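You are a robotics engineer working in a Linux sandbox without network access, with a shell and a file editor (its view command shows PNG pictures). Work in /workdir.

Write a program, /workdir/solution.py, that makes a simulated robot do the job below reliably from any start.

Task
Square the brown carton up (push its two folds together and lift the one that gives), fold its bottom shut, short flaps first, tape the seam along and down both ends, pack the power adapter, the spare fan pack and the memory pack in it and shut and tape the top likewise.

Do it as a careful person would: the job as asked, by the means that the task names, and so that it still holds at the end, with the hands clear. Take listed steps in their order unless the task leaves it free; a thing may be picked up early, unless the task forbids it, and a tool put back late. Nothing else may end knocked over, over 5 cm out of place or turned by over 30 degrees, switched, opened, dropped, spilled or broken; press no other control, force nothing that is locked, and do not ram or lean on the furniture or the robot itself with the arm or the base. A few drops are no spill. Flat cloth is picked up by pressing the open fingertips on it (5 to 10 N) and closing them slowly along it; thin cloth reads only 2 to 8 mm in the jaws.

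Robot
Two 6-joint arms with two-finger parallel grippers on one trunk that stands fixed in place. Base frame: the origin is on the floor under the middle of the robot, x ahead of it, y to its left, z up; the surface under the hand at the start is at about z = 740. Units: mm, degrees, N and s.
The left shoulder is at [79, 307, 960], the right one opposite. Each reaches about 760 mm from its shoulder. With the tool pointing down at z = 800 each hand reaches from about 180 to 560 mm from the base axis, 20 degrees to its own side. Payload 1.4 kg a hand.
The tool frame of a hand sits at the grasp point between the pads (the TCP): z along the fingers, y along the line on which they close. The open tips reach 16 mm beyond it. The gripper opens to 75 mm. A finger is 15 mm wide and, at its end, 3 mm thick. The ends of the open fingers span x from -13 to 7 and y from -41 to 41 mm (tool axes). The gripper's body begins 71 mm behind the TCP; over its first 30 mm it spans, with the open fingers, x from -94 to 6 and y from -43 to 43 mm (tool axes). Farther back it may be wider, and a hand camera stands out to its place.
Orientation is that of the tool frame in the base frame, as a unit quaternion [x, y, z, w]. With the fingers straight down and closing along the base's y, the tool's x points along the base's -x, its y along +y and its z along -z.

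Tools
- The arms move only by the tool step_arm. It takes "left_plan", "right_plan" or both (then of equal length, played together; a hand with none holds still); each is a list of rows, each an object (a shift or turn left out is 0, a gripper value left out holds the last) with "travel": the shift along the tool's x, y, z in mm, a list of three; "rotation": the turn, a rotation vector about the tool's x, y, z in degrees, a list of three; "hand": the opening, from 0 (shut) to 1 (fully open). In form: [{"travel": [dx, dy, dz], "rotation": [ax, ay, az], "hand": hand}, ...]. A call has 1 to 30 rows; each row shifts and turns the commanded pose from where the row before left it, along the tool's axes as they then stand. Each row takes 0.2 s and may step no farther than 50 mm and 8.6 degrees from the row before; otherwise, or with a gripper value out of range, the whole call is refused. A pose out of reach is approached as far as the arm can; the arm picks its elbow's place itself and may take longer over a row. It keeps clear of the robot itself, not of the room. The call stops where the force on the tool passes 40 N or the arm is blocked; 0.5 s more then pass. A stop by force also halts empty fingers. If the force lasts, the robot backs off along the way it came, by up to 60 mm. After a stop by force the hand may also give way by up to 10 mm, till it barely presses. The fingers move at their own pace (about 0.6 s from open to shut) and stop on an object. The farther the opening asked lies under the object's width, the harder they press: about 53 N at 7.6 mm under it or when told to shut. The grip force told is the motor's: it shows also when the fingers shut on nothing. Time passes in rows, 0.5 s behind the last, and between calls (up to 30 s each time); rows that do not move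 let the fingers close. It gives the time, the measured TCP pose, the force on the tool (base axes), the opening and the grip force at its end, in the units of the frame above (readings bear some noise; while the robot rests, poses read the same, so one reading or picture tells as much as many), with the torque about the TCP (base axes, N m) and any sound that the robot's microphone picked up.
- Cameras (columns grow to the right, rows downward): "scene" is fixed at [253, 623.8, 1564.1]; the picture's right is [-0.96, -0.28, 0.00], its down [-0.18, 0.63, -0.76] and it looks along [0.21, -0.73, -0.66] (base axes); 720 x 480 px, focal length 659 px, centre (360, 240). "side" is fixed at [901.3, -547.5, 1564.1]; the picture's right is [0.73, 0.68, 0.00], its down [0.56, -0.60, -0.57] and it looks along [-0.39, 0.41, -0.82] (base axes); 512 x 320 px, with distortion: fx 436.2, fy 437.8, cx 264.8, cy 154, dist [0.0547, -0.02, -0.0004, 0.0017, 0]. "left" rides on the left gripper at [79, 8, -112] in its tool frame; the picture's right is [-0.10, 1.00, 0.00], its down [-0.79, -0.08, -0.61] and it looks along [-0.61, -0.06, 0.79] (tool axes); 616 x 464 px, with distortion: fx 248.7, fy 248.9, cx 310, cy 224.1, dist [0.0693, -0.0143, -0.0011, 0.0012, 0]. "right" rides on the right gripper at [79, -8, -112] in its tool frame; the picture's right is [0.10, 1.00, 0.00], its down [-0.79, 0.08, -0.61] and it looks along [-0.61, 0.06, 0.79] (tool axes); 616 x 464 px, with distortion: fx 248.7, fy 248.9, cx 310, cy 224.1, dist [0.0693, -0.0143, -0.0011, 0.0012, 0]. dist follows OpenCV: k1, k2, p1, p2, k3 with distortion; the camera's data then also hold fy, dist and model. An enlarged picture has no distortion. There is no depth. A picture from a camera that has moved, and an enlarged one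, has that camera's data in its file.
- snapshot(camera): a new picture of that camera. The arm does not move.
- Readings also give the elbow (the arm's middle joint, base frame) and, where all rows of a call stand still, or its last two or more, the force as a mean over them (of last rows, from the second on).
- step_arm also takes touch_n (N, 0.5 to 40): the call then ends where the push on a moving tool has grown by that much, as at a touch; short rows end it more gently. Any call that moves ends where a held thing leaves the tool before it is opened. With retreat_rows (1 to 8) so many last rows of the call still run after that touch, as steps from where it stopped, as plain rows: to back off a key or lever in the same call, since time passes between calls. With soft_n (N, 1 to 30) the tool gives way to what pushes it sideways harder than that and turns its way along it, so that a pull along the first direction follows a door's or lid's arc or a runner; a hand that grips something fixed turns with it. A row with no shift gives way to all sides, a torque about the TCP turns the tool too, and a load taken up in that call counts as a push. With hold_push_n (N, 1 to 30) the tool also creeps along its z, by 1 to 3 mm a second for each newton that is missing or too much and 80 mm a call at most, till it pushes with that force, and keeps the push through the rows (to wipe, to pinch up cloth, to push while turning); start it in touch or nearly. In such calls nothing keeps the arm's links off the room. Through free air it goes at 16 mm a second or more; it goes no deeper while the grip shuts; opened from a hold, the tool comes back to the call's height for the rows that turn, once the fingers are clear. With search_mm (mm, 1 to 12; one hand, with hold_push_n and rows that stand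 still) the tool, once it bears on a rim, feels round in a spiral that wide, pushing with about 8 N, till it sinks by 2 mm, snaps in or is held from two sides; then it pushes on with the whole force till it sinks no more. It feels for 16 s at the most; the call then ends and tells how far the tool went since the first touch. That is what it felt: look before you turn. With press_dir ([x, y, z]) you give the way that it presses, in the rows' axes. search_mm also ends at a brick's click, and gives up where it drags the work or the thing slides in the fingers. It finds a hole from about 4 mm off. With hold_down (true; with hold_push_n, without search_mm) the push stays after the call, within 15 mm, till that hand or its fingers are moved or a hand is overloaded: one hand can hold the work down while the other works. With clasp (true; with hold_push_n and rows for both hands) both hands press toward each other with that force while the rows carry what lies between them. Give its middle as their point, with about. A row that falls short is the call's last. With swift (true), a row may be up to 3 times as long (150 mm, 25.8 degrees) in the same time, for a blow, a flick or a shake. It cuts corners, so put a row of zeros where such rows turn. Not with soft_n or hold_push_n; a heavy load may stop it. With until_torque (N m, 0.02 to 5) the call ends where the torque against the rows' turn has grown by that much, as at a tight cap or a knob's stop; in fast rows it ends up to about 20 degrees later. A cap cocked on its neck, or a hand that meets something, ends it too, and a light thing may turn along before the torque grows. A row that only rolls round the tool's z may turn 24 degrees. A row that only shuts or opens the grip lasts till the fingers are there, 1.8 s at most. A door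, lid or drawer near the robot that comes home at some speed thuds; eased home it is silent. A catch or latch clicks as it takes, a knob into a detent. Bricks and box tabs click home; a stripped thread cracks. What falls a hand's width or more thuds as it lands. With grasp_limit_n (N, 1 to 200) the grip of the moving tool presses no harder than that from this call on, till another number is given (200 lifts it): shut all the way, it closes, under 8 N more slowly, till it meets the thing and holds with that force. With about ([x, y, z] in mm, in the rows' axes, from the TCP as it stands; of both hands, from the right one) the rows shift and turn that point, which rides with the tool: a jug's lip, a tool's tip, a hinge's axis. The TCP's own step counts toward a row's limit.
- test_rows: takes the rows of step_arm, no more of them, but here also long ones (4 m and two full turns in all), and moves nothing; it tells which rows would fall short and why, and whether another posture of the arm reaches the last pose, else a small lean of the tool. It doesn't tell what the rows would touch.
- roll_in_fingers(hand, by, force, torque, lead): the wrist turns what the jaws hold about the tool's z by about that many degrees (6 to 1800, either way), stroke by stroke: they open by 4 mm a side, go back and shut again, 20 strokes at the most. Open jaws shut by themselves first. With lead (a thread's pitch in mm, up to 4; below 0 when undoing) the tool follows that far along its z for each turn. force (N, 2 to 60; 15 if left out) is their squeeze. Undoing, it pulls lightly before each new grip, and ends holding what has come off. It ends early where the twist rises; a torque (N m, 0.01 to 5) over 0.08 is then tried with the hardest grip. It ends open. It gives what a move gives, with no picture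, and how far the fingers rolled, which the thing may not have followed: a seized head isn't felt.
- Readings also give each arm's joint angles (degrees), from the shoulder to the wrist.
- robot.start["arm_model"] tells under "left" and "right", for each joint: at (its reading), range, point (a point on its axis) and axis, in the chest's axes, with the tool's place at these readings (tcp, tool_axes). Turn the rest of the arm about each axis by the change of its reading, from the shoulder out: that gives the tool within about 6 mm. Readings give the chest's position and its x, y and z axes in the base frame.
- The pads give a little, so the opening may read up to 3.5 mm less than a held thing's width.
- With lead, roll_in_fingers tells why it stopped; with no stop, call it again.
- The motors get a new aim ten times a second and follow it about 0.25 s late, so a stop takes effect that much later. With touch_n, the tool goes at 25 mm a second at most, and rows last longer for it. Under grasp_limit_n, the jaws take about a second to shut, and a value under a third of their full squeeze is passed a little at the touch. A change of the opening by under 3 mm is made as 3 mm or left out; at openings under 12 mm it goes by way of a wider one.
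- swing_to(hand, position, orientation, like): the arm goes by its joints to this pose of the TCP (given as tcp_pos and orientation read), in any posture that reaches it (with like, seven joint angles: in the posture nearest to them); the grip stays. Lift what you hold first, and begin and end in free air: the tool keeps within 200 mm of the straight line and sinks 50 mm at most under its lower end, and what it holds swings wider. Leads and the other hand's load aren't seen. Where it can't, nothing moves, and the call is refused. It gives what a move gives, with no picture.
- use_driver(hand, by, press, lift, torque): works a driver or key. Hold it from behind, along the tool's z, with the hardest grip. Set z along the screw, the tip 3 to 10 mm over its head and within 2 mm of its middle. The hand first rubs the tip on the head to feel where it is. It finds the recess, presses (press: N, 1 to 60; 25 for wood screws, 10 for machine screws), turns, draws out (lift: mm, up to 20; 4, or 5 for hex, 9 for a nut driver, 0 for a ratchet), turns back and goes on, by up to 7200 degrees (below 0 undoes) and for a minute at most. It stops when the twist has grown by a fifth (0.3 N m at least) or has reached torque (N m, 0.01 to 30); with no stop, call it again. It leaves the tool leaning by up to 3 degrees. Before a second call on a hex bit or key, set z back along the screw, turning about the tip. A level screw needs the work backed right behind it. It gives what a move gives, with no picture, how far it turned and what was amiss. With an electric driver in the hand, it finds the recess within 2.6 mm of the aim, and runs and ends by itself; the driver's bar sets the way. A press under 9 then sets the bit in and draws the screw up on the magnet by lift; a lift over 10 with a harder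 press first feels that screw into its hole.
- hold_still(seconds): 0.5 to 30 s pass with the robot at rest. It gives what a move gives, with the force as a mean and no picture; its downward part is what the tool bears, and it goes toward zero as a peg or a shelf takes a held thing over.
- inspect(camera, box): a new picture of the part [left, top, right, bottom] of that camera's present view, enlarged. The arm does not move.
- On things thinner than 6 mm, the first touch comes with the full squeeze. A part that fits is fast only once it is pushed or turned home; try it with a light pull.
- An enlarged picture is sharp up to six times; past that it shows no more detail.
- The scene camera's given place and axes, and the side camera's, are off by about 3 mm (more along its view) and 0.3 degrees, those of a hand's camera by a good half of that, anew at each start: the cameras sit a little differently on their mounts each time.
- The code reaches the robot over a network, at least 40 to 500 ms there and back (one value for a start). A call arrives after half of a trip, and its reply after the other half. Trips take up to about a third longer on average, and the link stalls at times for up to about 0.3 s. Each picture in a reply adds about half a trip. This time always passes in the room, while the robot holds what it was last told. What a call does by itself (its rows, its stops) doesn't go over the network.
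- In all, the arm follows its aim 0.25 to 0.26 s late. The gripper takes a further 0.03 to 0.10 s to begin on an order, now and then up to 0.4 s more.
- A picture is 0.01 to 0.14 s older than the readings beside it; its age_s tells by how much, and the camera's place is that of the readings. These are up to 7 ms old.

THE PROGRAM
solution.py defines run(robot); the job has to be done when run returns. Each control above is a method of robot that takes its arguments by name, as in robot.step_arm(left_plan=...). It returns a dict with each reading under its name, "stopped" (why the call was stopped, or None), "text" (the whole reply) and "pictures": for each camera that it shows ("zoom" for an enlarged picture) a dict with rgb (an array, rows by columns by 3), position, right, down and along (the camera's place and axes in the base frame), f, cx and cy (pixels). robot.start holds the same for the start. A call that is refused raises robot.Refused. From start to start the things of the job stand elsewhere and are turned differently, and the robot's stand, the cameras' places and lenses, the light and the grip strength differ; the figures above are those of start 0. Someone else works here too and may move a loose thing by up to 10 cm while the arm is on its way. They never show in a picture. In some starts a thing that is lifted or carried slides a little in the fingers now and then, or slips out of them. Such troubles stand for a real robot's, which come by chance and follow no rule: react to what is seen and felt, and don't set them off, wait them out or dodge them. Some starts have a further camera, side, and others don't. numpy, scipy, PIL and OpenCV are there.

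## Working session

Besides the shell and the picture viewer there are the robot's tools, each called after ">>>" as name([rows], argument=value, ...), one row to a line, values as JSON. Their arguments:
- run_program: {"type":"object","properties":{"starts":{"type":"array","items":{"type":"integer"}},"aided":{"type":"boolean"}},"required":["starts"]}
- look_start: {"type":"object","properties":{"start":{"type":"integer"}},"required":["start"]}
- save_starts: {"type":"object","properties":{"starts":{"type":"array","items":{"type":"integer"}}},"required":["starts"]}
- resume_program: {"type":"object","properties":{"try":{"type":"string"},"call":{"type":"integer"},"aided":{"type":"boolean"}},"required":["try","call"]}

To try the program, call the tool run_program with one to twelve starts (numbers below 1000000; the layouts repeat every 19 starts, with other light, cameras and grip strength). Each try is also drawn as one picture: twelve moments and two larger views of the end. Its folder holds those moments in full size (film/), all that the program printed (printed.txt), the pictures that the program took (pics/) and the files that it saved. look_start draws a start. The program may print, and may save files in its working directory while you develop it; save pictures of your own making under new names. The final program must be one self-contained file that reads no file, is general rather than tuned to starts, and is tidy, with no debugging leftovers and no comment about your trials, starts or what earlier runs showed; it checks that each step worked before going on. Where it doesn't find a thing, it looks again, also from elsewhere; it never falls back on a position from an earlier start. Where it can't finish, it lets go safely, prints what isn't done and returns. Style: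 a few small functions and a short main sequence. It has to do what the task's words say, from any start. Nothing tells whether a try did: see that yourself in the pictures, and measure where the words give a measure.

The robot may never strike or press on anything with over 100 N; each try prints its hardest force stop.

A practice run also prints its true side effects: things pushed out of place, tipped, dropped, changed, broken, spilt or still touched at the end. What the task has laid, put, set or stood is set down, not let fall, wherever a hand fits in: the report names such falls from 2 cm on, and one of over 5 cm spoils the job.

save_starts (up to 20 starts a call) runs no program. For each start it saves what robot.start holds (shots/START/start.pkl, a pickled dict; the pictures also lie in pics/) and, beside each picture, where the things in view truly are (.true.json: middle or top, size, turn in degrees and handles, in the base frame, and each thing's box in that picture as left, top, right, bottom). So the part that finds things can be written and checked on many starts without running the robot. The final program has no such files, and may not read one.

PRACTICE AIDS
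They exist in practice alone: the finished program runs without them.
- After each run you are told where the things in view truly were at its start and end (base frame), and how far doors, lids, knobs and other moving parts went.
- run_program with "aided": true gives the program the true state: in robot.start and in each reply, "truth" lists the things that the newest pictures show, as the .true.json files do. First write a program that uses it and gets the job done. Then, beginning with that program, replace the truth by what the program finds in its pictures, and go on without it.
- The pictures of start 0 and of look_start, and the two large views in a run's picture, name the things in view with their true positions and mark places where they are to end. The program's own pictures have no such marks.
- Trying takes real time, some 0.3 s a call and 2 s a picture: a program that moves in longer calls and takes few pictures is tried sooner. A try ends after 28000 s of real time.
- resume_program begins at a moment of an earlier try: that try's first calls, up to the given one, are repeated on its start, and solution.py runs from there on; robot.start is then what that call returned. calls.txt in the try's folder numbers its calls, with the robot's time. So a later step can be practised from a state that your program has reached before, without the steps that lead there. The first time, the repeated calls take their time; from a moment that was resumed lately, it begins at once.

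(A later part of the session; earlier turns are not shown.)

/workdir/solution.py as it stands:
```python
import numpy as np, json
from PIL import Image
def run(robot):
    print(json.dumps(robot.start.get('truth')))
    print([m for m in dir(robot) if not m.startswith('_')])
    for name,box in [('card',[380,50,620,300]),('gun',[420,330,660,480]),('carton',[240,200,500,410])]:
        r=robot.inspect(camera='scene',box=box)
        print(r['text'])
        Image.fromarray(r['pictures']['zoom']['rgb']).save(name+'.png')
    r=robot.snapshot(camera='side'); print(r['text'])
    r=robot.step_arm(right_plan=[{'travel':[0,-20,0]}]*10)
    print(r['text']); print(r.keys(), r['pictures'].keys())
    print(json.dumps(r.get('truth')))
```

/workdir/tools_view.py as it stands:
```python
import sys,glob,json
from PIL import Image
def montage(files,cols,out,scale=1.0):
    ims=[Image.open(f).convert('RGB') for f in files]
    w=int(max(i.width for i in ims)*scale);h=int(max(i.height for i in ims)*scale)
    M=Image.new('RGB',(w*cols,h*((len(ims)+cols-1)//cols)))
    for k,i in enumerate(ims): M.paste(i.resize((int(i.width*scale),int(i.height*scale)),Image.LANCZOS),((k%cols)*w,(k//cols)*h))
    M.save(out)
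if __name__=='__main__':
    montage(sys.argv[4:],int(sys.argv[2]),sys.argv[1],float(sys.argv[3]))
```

View /workdir/v/a.png

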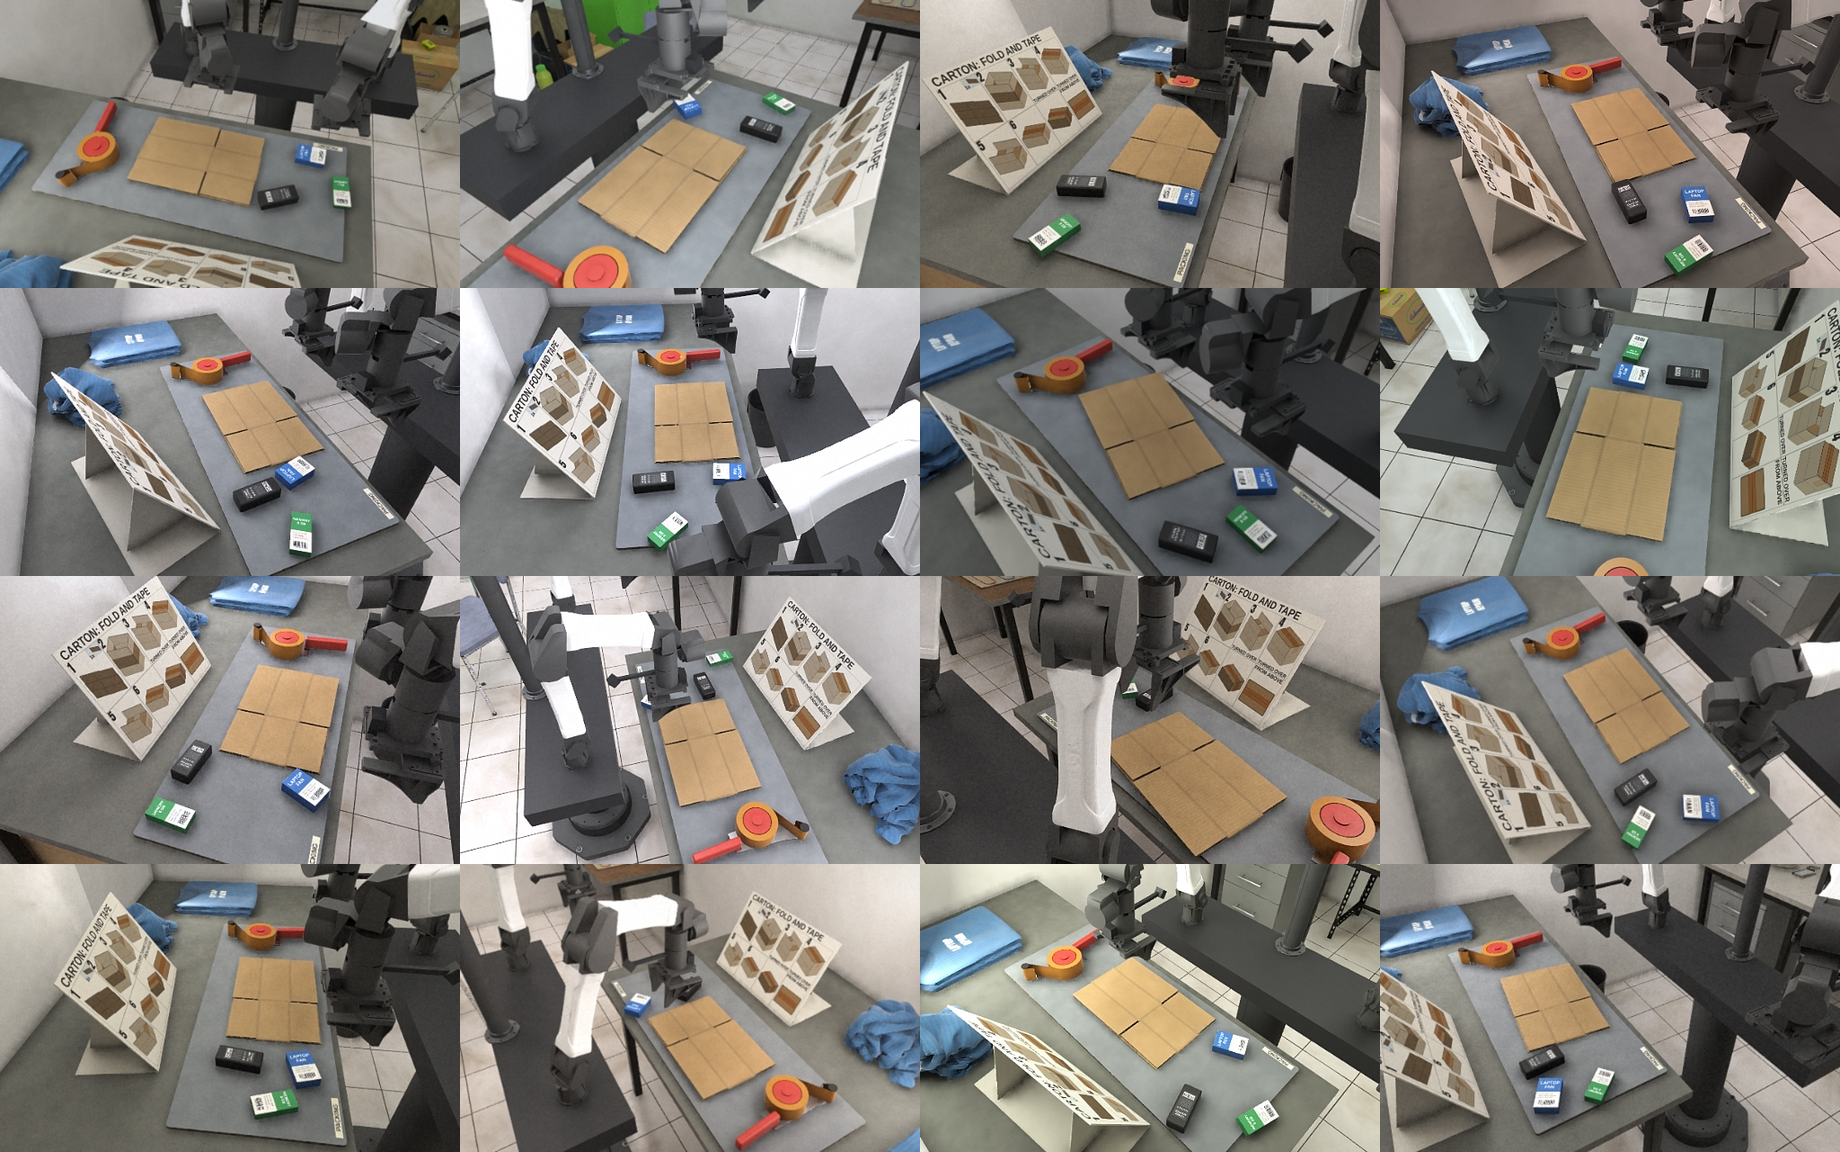

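```bash
mkdir -p /workdir/dev; cd /workdir/dev; cat > core.py <<'E'
import math
import numpy as np
import cv2
from scipy.spatial.transform import Rotation

LIMITS = np.array([[-148, 173], [-88, 118], [2, 175], [-88, 88], [2, 178], [-118, 118]], float)
SIDE = {'left': 1.0, 'right': -1.0}


def rot(axis, deg):
    v = np.eye(3)['xyz'.index(axis)] if isinstance(axis, str) else unit(axis)
    return Rotation.from_rotvec(v * math.radians(deg)).as_matrix()


def unit(v):
    v = np.asarray(v, float)
    return v / np.linalg.norm(v)


def pose(p=(0, 0, 0), R=None):
    T = np.eye(4)
    T[:3, 3] = p
    if R is not None:
        T[:3, :3] = R
    return T


def inv(T):
    return pose(-T[:3, :3].T @ T[:3, 3], T[:3, :3].T)


def apply(T, p):
    return np.asarray(p, float) @ T[:3, :3].T + T[:3, 3]


def rotvec(R):
    return np.degrees(Rotation.from_matrix(R).as_rotvec())


def from_rotvec(v):
    return Rotation.from_rotvec(np.radians(v)).as_matrix()


def between(A, B, t):
    return pose(A[:3, 3] + t * (B[:3, 3] - A[:3, 3]), A[:3, :3] @ from_rotvec(t * rotvec(A[:3, :3].T @ B[:3, :3])))


def down(yaw=0.0):
    return rot('z', yaw) @ np.diag([-1.0, 1.0, -1.0])


def link_frames(hand, q):
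    """Frames of the arm's links, from the shoulder to the tool, at joint angles q."""
    s = -SIDE[hand]
    T = pose((60, 300 * SIDE[hand], 960), rot('z', s * q[0]))
    frames = []
    for shift, turn in (((20, 0, 0), rot('y', q[1])), ((0, 0, 264), rot('y', q[2])), ((-60, 0, 245), rot('y', q[3])),
                        ((0, 0, 74), rot('x', s * (q[4] - 90))), ((0, 0, 35.3), rot('z', s * q[5])), ((44, 0, 131), None)):
        T = T @ pose(shift, turn)
        frames.append(T)
    return frames


def joints_for(hand, T):
    """Elbow-up joint angles for a tool pose, or None beyond the arm's length."""
    s = -SIDE[hand]
    w = apply(T, (-44, 0, -166.3)) - (60, 300 * SIDE[hand], 960)
    yaw = math.degrees(math.atan2(w[1], w[0]))
    R = rot('z', -yaw) @ T[:3, :3]
    swing = -math.degrees(math.asin(np.clip(R[1, 2], -1, 1)))
    pitch = math.degrees(math.atan2(R[0, 2], R[2, 2]))
    pitch += 360 * (pitch < -45)
    rest = (rot('y', pitch) @ rot('x', swing)).T @ R
    roll = math.degrees(math.atan2(rest[1, 0], rest[0, 0]))
    r = math.hypot(w[0], w[1]) - 20 - 74 * math.sin(math.radians(pitch))
    z = w[2] - 74 * math.cos(math.radians(pitch))
    upper, fore = 264.0, math.hypot(60, 245)
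    c = (r * r + z * z - upper ** 2 - fore ** 2) / (2 * upper * fore)
    if abs(c) > 1:
        return None
    bend = math.acos(c)
    shoulder = math.degrees(math.atan2(r, z) - math.atan2(fore * math.sin(bend), upper + fore * c))
    elbow = math.degrees(bend + math.atan2(60, 245))
    return np.array([s * yaw, shoulder, elbow, pitch - shoulder - elbow, s * swing + 90, s * roll])


def joint_margin(hand, T):
    q = joints_for(hand, T)
    if q is None:
        return -99.0
    return float(min(np.min(q - LIMITS[:, 0]), np.min(LIMITS[:, 1] - q), q[2] - 24))
E
cat > t_ik.py <<'E'
from core import *
import pickle
for s in (0,1,6):
    d=pickle.load(open(f'/workdir/shots/{s}/start.pkl','rb'))
    for h in SIDE:
        q=np.delete(d[h+'_joint angles'],2)
        T=pose(d[h+'_tcp_pos'],Rotation.from_quat(d[h+'_orientation']).as_matrix())
        print(np.round(link_frames(h,q)[-1][:3,3]-T[:3,3],1),np.round(joints_for(h,T)-q,1))
rng=np.random.default_rng(0)
for h in SIDE:
  for i in range(3):
    q=np.array([20,30,90,20,90,0])+rng.uniform(-40,40,6); print(np.round(joints_for(h,link_frames(h,q)[-1])-q,3))
for z in (750,800,850,900,950,1000):
    print(z,[ (r,round(joint_margin('right',pose((60+r,-300,z),down())))) for r in range(100,650,50)])
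E
python3 t_ik.py
```

```text
[0.1 0.2 0.1] [ 0.   0.1 -0.   0.1  0.   0.1]
[-0.1 -0.2  0.2] [-0.   0.1 -0.  -0.  -0.1 -0. ]
[-0.  -0.1 -0.2] [-0.  -0.1  0.1 -0.   0.   0.1]
[-0.3  0.1 -0.3] [-0.  -0.  -0.1  0.   0.1 -0. ]
[-0.3 -0.  -0. ] [-0.   0.  -0.  -0.  -0.1 -0. ]
[-0.3 -0.   0.1] [ 0.   0.1 -0.  -0.   0.1  0.1]
[ 0. -0.  0. -0.  0.  0.]
[-0. -0.  0.  0.  0. -0.]
[ 0. -0. -0.  0.  0. -0.]
[-0.  0. -0.  0.  0.  0.]
[ 0. -0. -0.  0.  0.  0.]
[ 0. -0.  0. -0.  0. -0.]
750 [(100, 10), (150, 21), (200, 33), (250, 46), (300, 59), (350, 52), (400, 43), (450, 32), (500, -99), (550, -99), (600, -99)]
800 [(100, 14), (150, 25), (200, 36), (250, 48), (300, 49), (350, 43), (400, 35), (450, 24), (500, -99), (550, -99), (600, -99)]
850 [(100, 22), (150, 31), (200, 41), (250, 42), (300, 39), (350, 34), (400, 26), (450, 15), (500, -99), (550, -99), (600, -99)]
900 [(100, 24), (150, 29), (200, 31), (250, 31), (300, 28), (350, 23), (400, 16), (450, 2), (500, -99), (550, -99), (600, -99)]
950 [(100, 12), (150, 17), (200, 19), (250, 19), (300, 17), (350, 13), (400, 5), (450, -99), (500, -99), (550, -99), (600, -99)]
1000 [(100, 1), (150, 5), (200, 8), (250, 8), (300, 6), (350, 1), (400, -11), (450, -99), (500, -99), (550, -99), (600, -99)]
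```

```bash
cd /workdir/dev; cat > motion.py <<'E'


class Rig:
    """The two arms: keeps each hand's commanded pose and turns poses into rows."""

    def __init__(self, robot):
        self.robot = robot
        self.last = robot.start
        self.cmd = {h: self.read(h) for h in SIDE}

    def read(self, hand):
        return pose(self.last[hand + '_tcp_pos'], Rotation.from_quat(self.last[hand + '_orientation']).as_matrix())

    def force(self, hand):
        return np.array(self.last[hand + '_wrist_force'])

    def width(self, hand):
        return self.last[hand + '_gripper_width']

    def play(self, paths, grips=None, **options):
        """Run equally long lists of poses, one pose a row."""
        count = len(next(iter(paths.values())))
        for first in range(0, count, 30):
            plans = {}
            for hand, path in paths.items():
                rows = []
                for T in path[first:first + 30]:
                    step = inv(self.cmd[hand]) @ T
                    rows.append({'travel': step[:3, 3].tolist(), 'rotation': rotvec(step[:3, :3]).tolist()})
                    self.cmd[hand] = T
                if grips and grips.get(hand) is not None:
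                    rows[0]['hand'] = grips[hand] / 75.0
                plans[hand + '_plan'] = rows
            self.last = self.robot.step_arm(**plans, **options)
            if self.last['stopped']:
                print('stopped', self.last['stopped'])
                for hand in paths:
                    self.cmd[hand] = self.read(hand)
                return False
        return True

    def move(self, left=None, right=None, step=30.0, turn=7.0, grips=None, **options):
        """Move straight through the way points given for one or both hands."""
        goals = {h: g if isinstance(g, list) else [g] for h, g in (('left', left), ('right', right)) if g is not None}
        paths = {h: [] for h in goals}
        for k in range(len(next(iter(goals.values())))):
            starts = {h: paths[h][-1] if paths[h] else self.cmd[h] for h in goals}
            gaps = [inv(starts[h]) @ goals[h][k] for h in goals]
            n = max(1, *(math.ceil(max(np.linalg.norm(g[:3, 3]) / step, np.linalg.norm(rotvec(g[:3, :3])) / turn)) for g in gaps))
            for h in goals:
                paths[h] += [between(starts[h], goals[h][k], (i + 1) / n) for i in range(n)]
        return self.play(paths, grips, **options)

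    def grip(self, hand, width, **options):
        return self.play({hand: [self.cmd[hand]] * 3}, {hand: width}, **options)
E
cat > dbg.py <<'E'


from PIL import Image
import pickle
np.set_printoptions(precision=1, suppress=True, linewidth=200)
_n = [0]


def show(rig, tag=''):
    out = f'{tag} t={rig.last["time"]}'
    for h in SIDE:
        T = rig.read(h); C = rig.cmd[h]
        out += f' | {h[0]} {T[:3,3]} err {T[:3,3]-C[:3,3]} {rotvec(T[:3,:3]@C[:3,:3].T)} F {rig.force(h)} w {rig.width(h)}'
    extra = [l for l in rig.last['text'].split('\n') if not l.startswith(('time', 'left_', 'right_', 'chest', 'left joints', 'right joints', 'taken'))]
    print(out, extra if extra else '')


def truth(rig, r=None):
    return {t['name'].replace('brown carton ', ''): t for t in (r or rig.last).get('truth', [])}


def tshow(rig, r=None):
    T = truth(rig, r)
    s = ''
    for k in ('brown carton', 'inside', 'red tape gun'):
        if k in T: s += f" {k}: {T[k].get('centre', T[k].get('top'))} y{T[k].get('yaw')} t{T[k].get('tilt')};"
    s += ' ' + ' '.join(f"{''.join(w[0:2] for w in k.split()[:2])}={t['now']:.0f}" for k, t in sorted(T.items()) if 'now' in t)
    print('   ', s)


def snap(rig, cam, tag='', box=None):
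    r = rig.robot.inspect(camera=cam, box=box) if box else rig.robot.snapshot(camera=cam)
    p = r['pictures']['zoom' if box else cam]
    _n[0] += 1
    name = f's{_n[0]:02d}_{tag}_{cam}'
    Image.fromarray(p['rgb']).save(name + '.png')
    pickle.dump({'pic': p, 'truth': r.get('truth'), 'last': {k: v for k, v in rig.last.items() if k != 'pictures'}}, open(name + '.pkl', 'wb'))
    return r


def proj(p, X):
    d = np.asarray(X, float) - p['position']
    return np.array([d @ p['right'] / (d @ p['along']) * p['f'] + p['cx'], d @ p['down'] / (d @ p['along']) * p['f'] + p['cy']])


def zoom(rig, cam, X, half, tag=''):
    p = rig.robot.start['pictures'].get(cam) or _cams.get(cam)
    if p is None:
        p = _cams[cam] = rig.robot.snapshot(camera=cam)['pictures'][cam]
    u, v = proj(p, X); H, W = p['rgb'].shape[:2]
    a = half * p['f'] / np.linalg.norm(np.asarray(X) - p['position']); b = a * H / W
    u = np.clip(u, a, W - a); v = np.clip(v, b, H - b)
    return snap(rig, cam, tag, [int(max(0, u - a)), int(max(0, v - b)), int(min(W, u + a)), int(min(H, v + b))])
_cams = {}
E
cat > mk.sh <<'E'
#!/bin/bash
# usage: mk.sh part1 part2 ...  -> /workdir/solution.py
cd /workdir/dev; cat "$@" > /workdir/solution.py; python3 -c "import ast;ast.parse(open('/workdir/solution.py').read())"
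E
chmod +x mk.sh
cat > e1.py <<'E'

def run(robot):
    import os; print(os.getcwd(), os.path.exists('/workdir/dev/core.py'))
    g = Rig(robot); show(g, 'start')
    g.move(right=g.cmd['right']); show(g, 'zero')
    g.move(right=g.cmd['right']); show(g, 'zero')
    for i in range(3):
        g.move(right=pose((330, -200, 900), down())); show(g, 'a')
        g.move(right=pose((430, -350, 830), down(20))); show(g, 'b')
    g.move(right=pose((330, -200, 930), down())); show(g, 'a'); snap(g, 'right', 'carton')
    g.move(right=pose((400, -500, 900), down(-20))); show(g, 'c'); snap(g, 'right', 'gun')
    g.move(right=pose((440, -440, 850), down(-60) @ rot('y', -20))); show(g, 'c'); snap(g, 'right', 'gun')
    snap(g, 'right', 'gun', [150, 50, 450, 276])
    g.move(right=pose((470, -430, 860), down(0) @ rot('y', 20))); show(g, 'c'); snap(g, 'right', 'gun')
    g.move(right=pose((250, -300, 950), down(0)))
    zoom(g, 'scene', (560, -480, 777), 90, 'gunhead')
    zoom(g, 'side', (560, -480, 777), 130, 'gunhead')
    zoom(g, 'scene', (456, -488, 777), 200, 'gun')
    zoom(g, 'side', (456, -488, 777), 200, 'gun')
E
./mk.sh core.py motion.py dbg.py e1.py
```

```text
(no output)
```

>>> run_program(starts=[23], aided=true)

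```text
start 23: the program ran to its end; ended at 28 s after 22 calls; force stops 0; side effects: none; picture: runs/004_start23/film.png
truly, at the start (base frame, mm): brown carton middle [430.0, -105.0, 750.0], turned -90.0 degrees; power adapter middle [544.0, 69.0, 763.0], turned -1.0 degrees; brown carton inside top [390.0, -105.0, 826.0], turned -90.0 degrees; spare fan pack middle [401.0, 140.0, 761.0], turned 161.0 degrees; memory pack middle [487.0, 242.0, 758.0], turned -82.0 degrees; brown carton back bottom flap middle [346.0, -255.0, 759.0], turned to 0.0 degrees (shut 90.0, open 0.0); brown carton front bottom flap middle [346.0, -105.0, 750.0], turned to 0.0 degrees (shut 90.0, open 0.0); brown carton left bottom flap middle [350.0, -70.0, 756.0], turned to 0.0 degrees (shut 90.0, open 0.0); brown carton back wall middle [430.0, -255.0, 759.0], turned to 178.0 degrees (shut 90.0, open 0.0); brown carton left wall middle [430.0, -70.0, 756.0], turned to 2.0 degrees (shut 90.0, open 0.0); grey work board middle [460.0, -180.0, 744.0], turned -90.0 degrees; brown carton back top flap middle [514.0, -255.0, 759.0], turned to 0.0 degrees (shut 90.0, open 0.0); brown carton front top flap middle [514.0, -105.0, 750.0], turned to 0.0 degrees (shut 90.0, open 0.0); brown carton left top flap middle [510.0, -70.0, 756.0], turned to 0.0 degrees (shut 90.0, open 0.0); red tape gun middle [456.0, -488.0, 777.0], turned 6.0 degrees
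truly, at the end (base frame, mm): brown carton middle [430.0, -105.0, 750.0], turned -90.0 degrees; power adapter middle [544.0, 69.0, 763.0], turned -1.0 degrees; brown carton inside top [390.0, -105.0, 826.0], turned -90.0 degrees; spare fan pack middle [401.0, 140.0, 761.0], turned 161.0 degrees; memory pack middle [487.0, 242.0, 758.0], turned -82.0 degrees; brown carton back bottom flap middle [346.0, -255.0, 759.0], turned to 0.0 degrees (shut 90.0, open 0.0); brown carton back wall middle [430.0, -255.0, 759.0], turned to 178.0 degrees (shut 90.0, open 0.0); brown carton front bottom flap middle [346.0, -105.0, 750.0], turned to 0.0 degrees (shut 90.0, open 0.0); brown carton left bottom flap middle [350.0, -70.0, 756.0], turned to 0.0 degrees (shut 90.0, open 0.0); grey work board middle [460.0, -180.0, 744.0], turned -90.0 degrees; brown carton left wall middle [430.0, -70.0, 756.0], turned to 2.0 degrees (shut 90.0, open 0.0); brown carton back top flap middle [514.0, -255.0, 759.0], turned to 0.0 degrees (shut 90.0, open 0.0); brown carton front top flap middle [514.0, -105.0, 750.0], turned to 0.0 degrees (shut 90.0, open 0.0); brown carton left top flap middle [510.0, -70.0, 756.0], turned to 0.0 degrees (shut 90.0, open 0.0); red tape gun middle [456.0, -488.0, 777.0], turned 6.0 degrees
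truly, parts that move: brown carton back bottom flap turns from 90 (shut) to 0 (open) degrees: 0 at the start, 0 to 0 on the way, 0 at the end; brown carton front bottom flap turns from 90 (shut) to 0 (open) degrees: 0 at the start, 0 to 0 on the way, 0 at the end; brown carton left bottom flap turns from 90 (shut) to 0 (open) degrees: 0 at the start, 0 to 0 on the way, 0 at the end; brown carton back wall turns from 90 (shut) to 0 (open) degrees: 178 at the start, 178 to 178 on the way, 178 at the end; brown carton left wall turns from 90 (shut) to 0 (open) degrees: 2 at the start, 2 to 2 on the way, 2 at the end; brown carton back top flap turns from 90 (shut) to 0 (open) degrees: 0 at the start, 0 to 0 on the way, 0 at the end; brown carton front top flap turns from 90 (shut) to 0 (open) degrees: 0 at the start, 0 to 0 on the way, 0 at the end; brown carton left top flap turns from 90 (shut) to 0 (open) degrees: 0 at the start, 0 to 0 on the way, 0 at the end
/workdir/runs/004_start23 True
start t=0.0 | l [265.3 458.5 959.7] err [0. 0. 0.] [0. 0. 0.] F [ 0.1 -0.6 -0.2] w 74.9 | r [ 289.3 -167.   991.7] err [0. 0. 0.] [0. 0. 0.] F [-0.2  0.3 -0.3] w 74.9 
zero t=0.8 | l [265.3 458.5 959.7] err [0. 0. 0.] [0. 0. 0.] F [ 0.2 -0.6  0.9] w 74.9 | r [ 289.3 -167.   991.7] err [0. 0. 0.] [0. 0. 0.] F [ 0.4  0.1 -0.6] w 74.9 
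zero t=1.6 | l [265.3 458.5 959.7] err [0. 0. 0.] [0. 0. 0.] F [-0.6  0.  -0.2] w 74.9 | r [ 289.3 -167.   991.7] err [0. 0. 0.] [0. 0. 0.] F [0.4 0.  0.1] w 74.9 
a t=3.1 | l [265.3 458.4 959.7] err [ 0.  -0.1  0. ] [0. 0. 0.] F [-0.2  0.1  0.2] w 74.9 | r [ 330.5 -198.7  902.9] err [0.5 1.3 2.9] [ 0.2 -0.2  0. ] F [-0.2  0.4  1.1] w 74.9 
b t=5.1 | l [265.3 458.4 959.7] err [ 0.  -0.1  0. ] [0. 0. 0.] F [ 0.5 -0.9 -0.1] w 74.9 | r [ 428.2 -348.7  832.5] err [-1.8  1.3  2.5] [-0.2 -0.2 -0.1] F [-2.6  0.9 -0.1] w 74.9 
a t=7.2 | l [265.3 458.4 959.7] err [ 0.  -0.1  0. ] [0. 0. 0.] F [-0.4  0.3  0.1] w 74.9 | r [ 332.7 -199.6  898.7] err [ 2.7  0.4 -1.3] [ 0.2 -0.2  0.1] F [ 0.4  0.2 -1.2] w 74.9 
b t=9.2 | l [265.3 458.4 959.7] err [ 0.  -0.1  0. ] [0. 0. 0.] F [ 0.5  0.2 -0.3] w 74.9 | r [ 429.3 -348.   832.3] err [-0.7  2.   2.3] [-0.2  0.1 -0.2] F [-2.7  0.5  0.9] w 74.9 
a t=11.2 | l [265.3 458.4 959.7] err [ 0.  -0.1  0. ] [0. 0. 0.] F [-0.9 -0.8  0.2] w 74.9 | r [ 332.7 -201.3  897.9] err [ 2.7 -1.3 -2.1] [0.1 0.  0.1] F [1.6 0.7 0.1] w 74.9 
b t=13.5 | l [265.3 458.4 959.7] err [ 0.  -0.1  0. ] [0. 0. 0.] F [ 0.6 -0.4  0.1] w 74.9 | r [ 427.9 -349.7  829.4] err [-2.1  0.3 -0.6] [-0.1 -0.2  0. ] F [ 2.8  0.  -0.7] w 74.9 
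a t=15.5 | l [265.1 458.7 959.7] err [-0.2  0.2  0. ] [ 0.  -0.   0.1] F [ 0.2  0.3 -0.3] w 74.9 | r [ 330.6 -200.   927.8] err [ 0.6  0.  -2.2] [0.  0.3 0.1] F [1.8 0.5 0.2] w 74.9 
c t=18.7 | l [265.3 458.4 959.7] err [ 0.  -0.1  0. ] [0. 0. 0.] F [ 0.8  0.  -0.3] w 74.9 | r [ 399.7 -498.5  901. ] err [-0.3  1.5  1. ] [-0.3  0.1 -0. ] F [-3.   1.7  0.2] w 74.9 
c t=21.1 | l [265.3 458.4 959.7] err [ 0.  -0.1  0. ] [0. 0. 0.] F [0.8 0.3 0.5] w 74.9 | r [ 439.8 -441.4  849. ] err [-0.2 -1.4 -1. ] [ 0.1 -0.  -0. ] F [ 2.5 -1.6  0.4] w 74.9 
c t=24.2 | l [265.3 458.4 959.7] err [ 0.  -0.1  0. ] [0. 0. 0.] F [ 1.1  0.4 -0.3] w 74.9 | r [ 461.2 -432.7  859.2] err [-8.8 -2.7 -0.8] [ -5.6  -9.5 -14.8] F [-2.1  1.1 -0.4] w 74.9 ['right hand out of reach, approached as far as the arm can: row 9 (row 9: joint 4 at its end (1 is at the shoulder); short by 3.0 mm and 5.0 degrees)']
```

```bash
cd /workdir; python3 tools_view.py v/a.png 3 0.95 runs/004_start23/s0*.png; ls runs/004_start23/s0*.png
```

```text
runs/004_start23/s01_carton_right.png
runs/004_start23/s02_gun_right.png
runs/004_start23/s03_gun_right.png
runs/004_start23/s04_gun_right.png
runs/004_start23/s05_gun_right.png
runs/004_start23/s06_gunhead_scene.png
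runs/004_start23/s07_gunhead_side.png
runs/004_start23/s08_gun_scene.png
runs/004_start23/s09_gun_side.png
```

View /workdir/v/a.png

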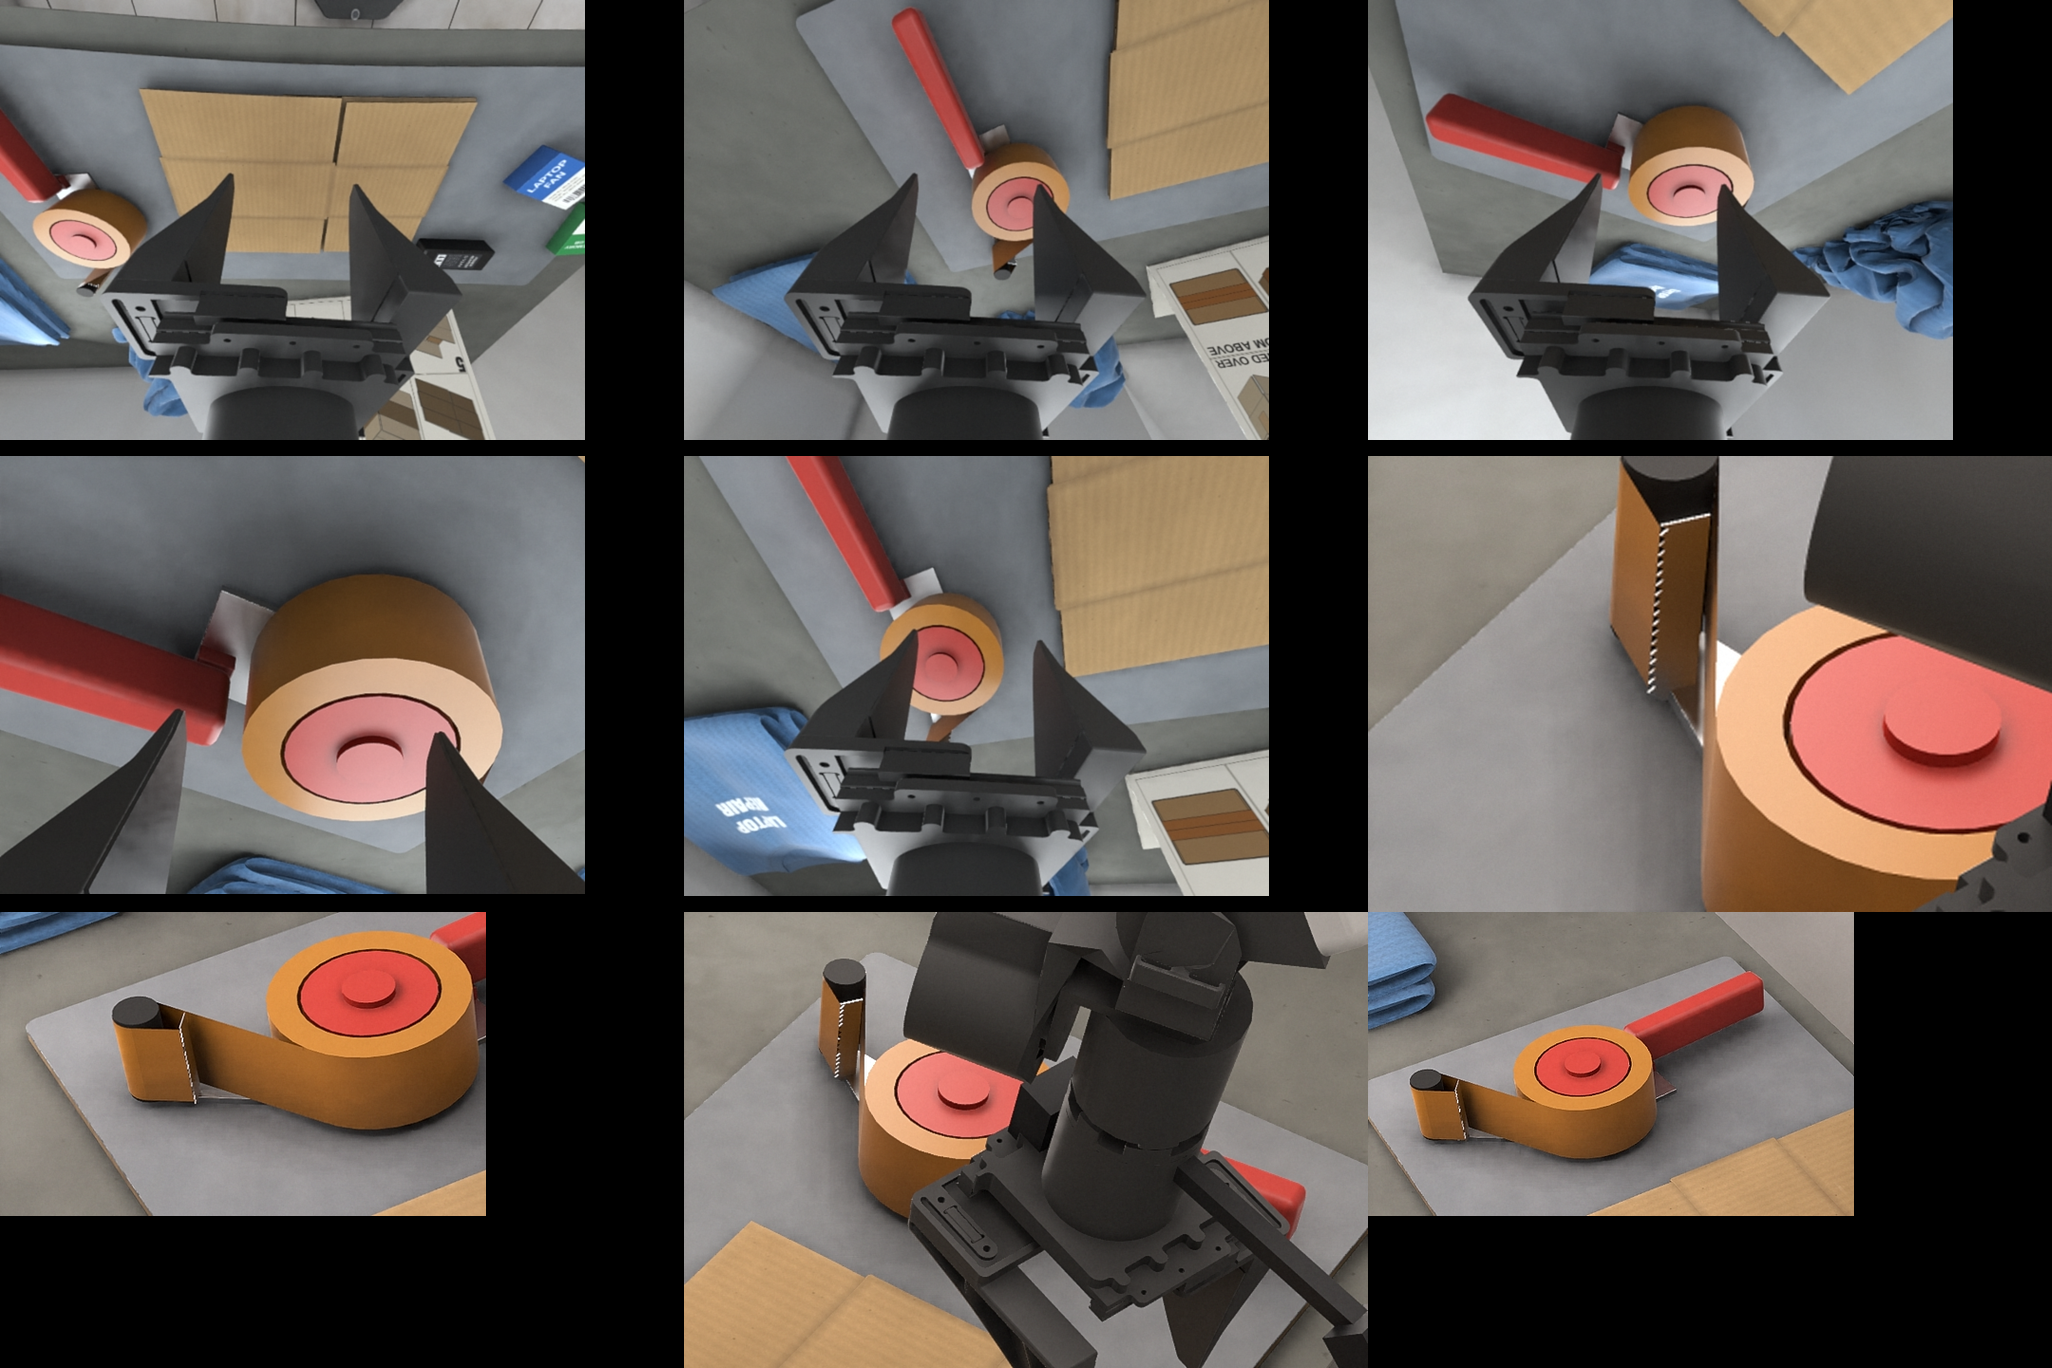

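```bash
cd /workdir/dev; cat > cam.py <<'E'


class View:
    """A picture with its camera's place and lens."""

    def __init__(self, picture, place=None):
        self.rgb = picture['rgb']
        R = np.column_stack([picture['right'], picture['down'], picture['along']]).astype(float)
        self.place = place if place is not None else pose(picture['position'], Rotation.from_matrix(R).as_matrix())
        self.f = np.array([picture['f'], picture.get('fy', picture['f'])], float)
        self.centre = np.array([picture['cx'], picture['cy']], float)
        self.dist = np.array(picture.get('dist', np.zeros(5)), float)

    def project(self, points):
        p = apply(inv(self.place), points)
        depth = np.maximum(p[..., 2], 1e-3)
        x, y = p[..., 0] / depth, p[..., 1] / depth
        k1, k2, p1, p2, k3 = self.dist
        r2 = np.minimum(x * x + y * y, 3.0)
        k = 1 + r2 * (k1 + r2 * (k2 + r2 * k3))
        u = x * k + 2 * p1 * x * y + p2 * (r2 + 2 * x * x)
        v = y * k + 2 * p2 * x * y + p1 * (r2 + 2 * y * y)
        return np.stack([u, v], -1) * self.f + self.centre - 0.5

    def rays(self, pixels):
        p = (np.asarray(pixels, float).reshape(-1, 1, 2) + 0.5 - self.centre) / self.f
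        xy = cv2.undistortPoints(p, np.eye(3), self.dist).reshape(-1, 2)
        return np.column_stack([xy, np.ones(len(xy))]) @ self.place[:3, :3].T

    def on_level(self, pixels, z):
        d = self.rays(pixels)
        return self.place[:3, 3] + d * ((z - self.place[2, 3]) / d[:, 2])[:, None]
E
cat > an.py <<'E'
exec(open('/workdir/dev/core.py').read()); exec(open('/workdir/dev/cam.py').read())
import pickle,glob,json
from PIL import Image
np.set_printoptions(precision=1, suppress=True, linewidth=200)
def load(f):
    f=glob.glob(f)[0] if '*' in f else f
    return pickle.load(open(f,'rb'))
def rect(v,T,xr,yr,s=3,grid=20):
    xs=np.arange(xr[0],xr[1],1/s);ys=np.arange(yr[1],yr[0],-1/s)
    X,Y=np.meshgrid(xs,ys);uv=v.project(apply(T,np.stack([X,Y,0*X],-1))).astype(np.float32)
    im=cv2.remap(v.rgb,uv[...,0],uv[...,1],cv2.INTER_CUBIC)
    if grid:
        for x in range(int(np.ceil(xr[0]/grid))*grid,xr[1],grid):
            for y in range(int(np.ceil(yr[0]/grid))*grid,yr[1],grid): cv2.circle(im,(int((x-xr[0])*s),int((yr[1]-y)*s)),1,(0,255,255),-1)
            cv2.putText(im,str(x),(int((x-xr[0])*s)-10,10),0,0.35,(0,0,255))
        for y in range(int(np.ceil(yr[0]/grid))*grid,yr[1],grid): cv2.putText(im,str(y),(0,int((yr[1]-y)*s)+3),0,0.35,(0,0,255))
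    return im
def save(im,f='/workdir/v/a.png'): Image.fromarray(im).save(f)
E
python3 - <<'E'
exec(open('/workdir/dev/an.py').read())
v=View(load('/workdir/runs/004_start23/s09*.pkl')['pic'])
v2=View(load('/workdir/runs/004_start23/s07*.pkl')['pic'])
p=json.load(open('/workdir/runs/002_start6/pics/002_zoom.json'));p['rgb']=np.array(Image.open('/workdir/runs/002_start6/gun.png'));v3=View(p)
G=lambda c,z:pose((c[0],c[1],z),rot('z',6))
a=[rect(v2,G((456,-488),806),(-170,170),(-80,80)),rect(v3,G((406,-638),806),(-170,170),(-80,80))]
b=[rect(v,G((456,-488),792),(-170,170),(-80,80)),rect(v3,G((406,-638),792),(-170,170),(-80,80))]
c=[rect(v2,G((456,-488),750),(-170,170),(-80,80)),rect(v3,G((406,-638),750),(-170,170),(-80,80))]
save(np.vstack([np.hstack(a),np.hstack(b),np.hstack(c)]))
E
```

```text
(no output)
```

View /workdir/v/a.png

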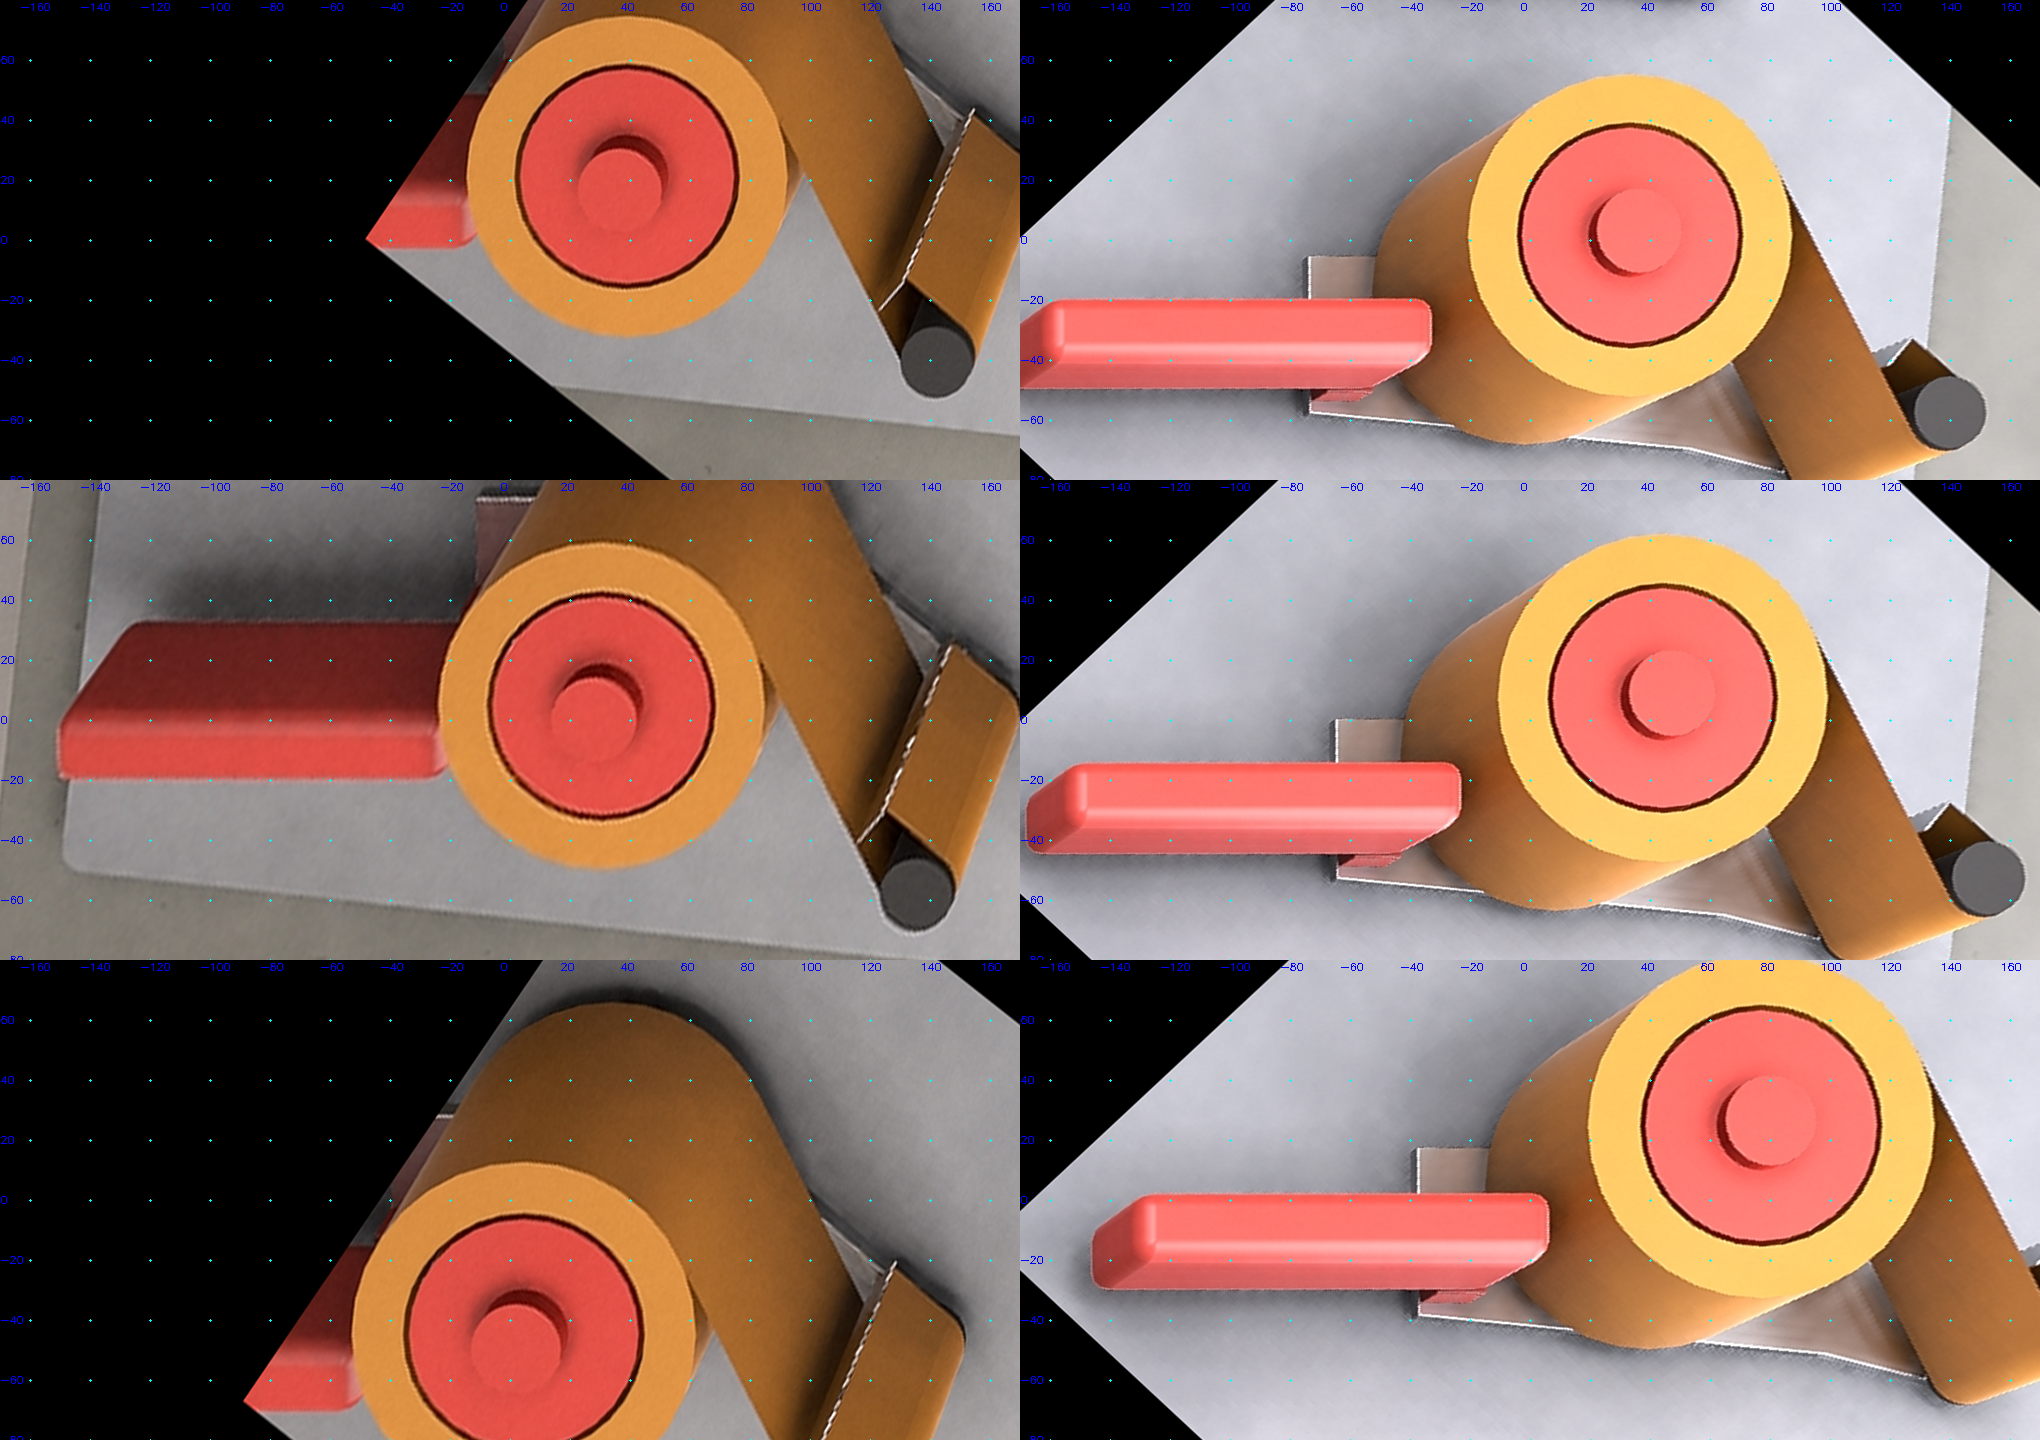

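```bash
cd /workdir/dev; python3 - <<'E'
exec(open('/workdir/dev/an.py').read())
p=json.load(open('/workdir/runs/002_start6/pics/003_zoom.json'));p['rgb']=np.array(Image.open('/workdir/runs/002_start6/carton.png'));v3=View(p)
v=View(load('/workdir/runs/004_start23/s01*.pkl')['pic'])
a=rect(v3,pose((380,-255,760),rot('z',-90)),(-140,290),(-140,140),2.3)
b=rect(v,pose((430,-105,760),rot('z',-90)),(-140,290),(-140,140),2.3)
save(np.hstack([a,b]))
E
cat > e2.py <<'E'

def run(robot):
    g = Rig(robot)
    P = np.array([400, -150, 870.])
    for w in (75, 0):
        g.grip('right', w)
        for yaw in (0, 90):
            g.move(right=pose(P, down(yaw))); show(g)
            zoom(g, 'scene', P + (0, 0, 70), 190, f'w{w}y{yaw}')
            zoom(g, 'side', P + (0, 0, 70), 190, f'w{w}y{yaw}')
        snap(g, 'right', f'w{w}')
E
./mk.sh core.py motion.py dbg.py e2.py
```

```text
(no output)
```

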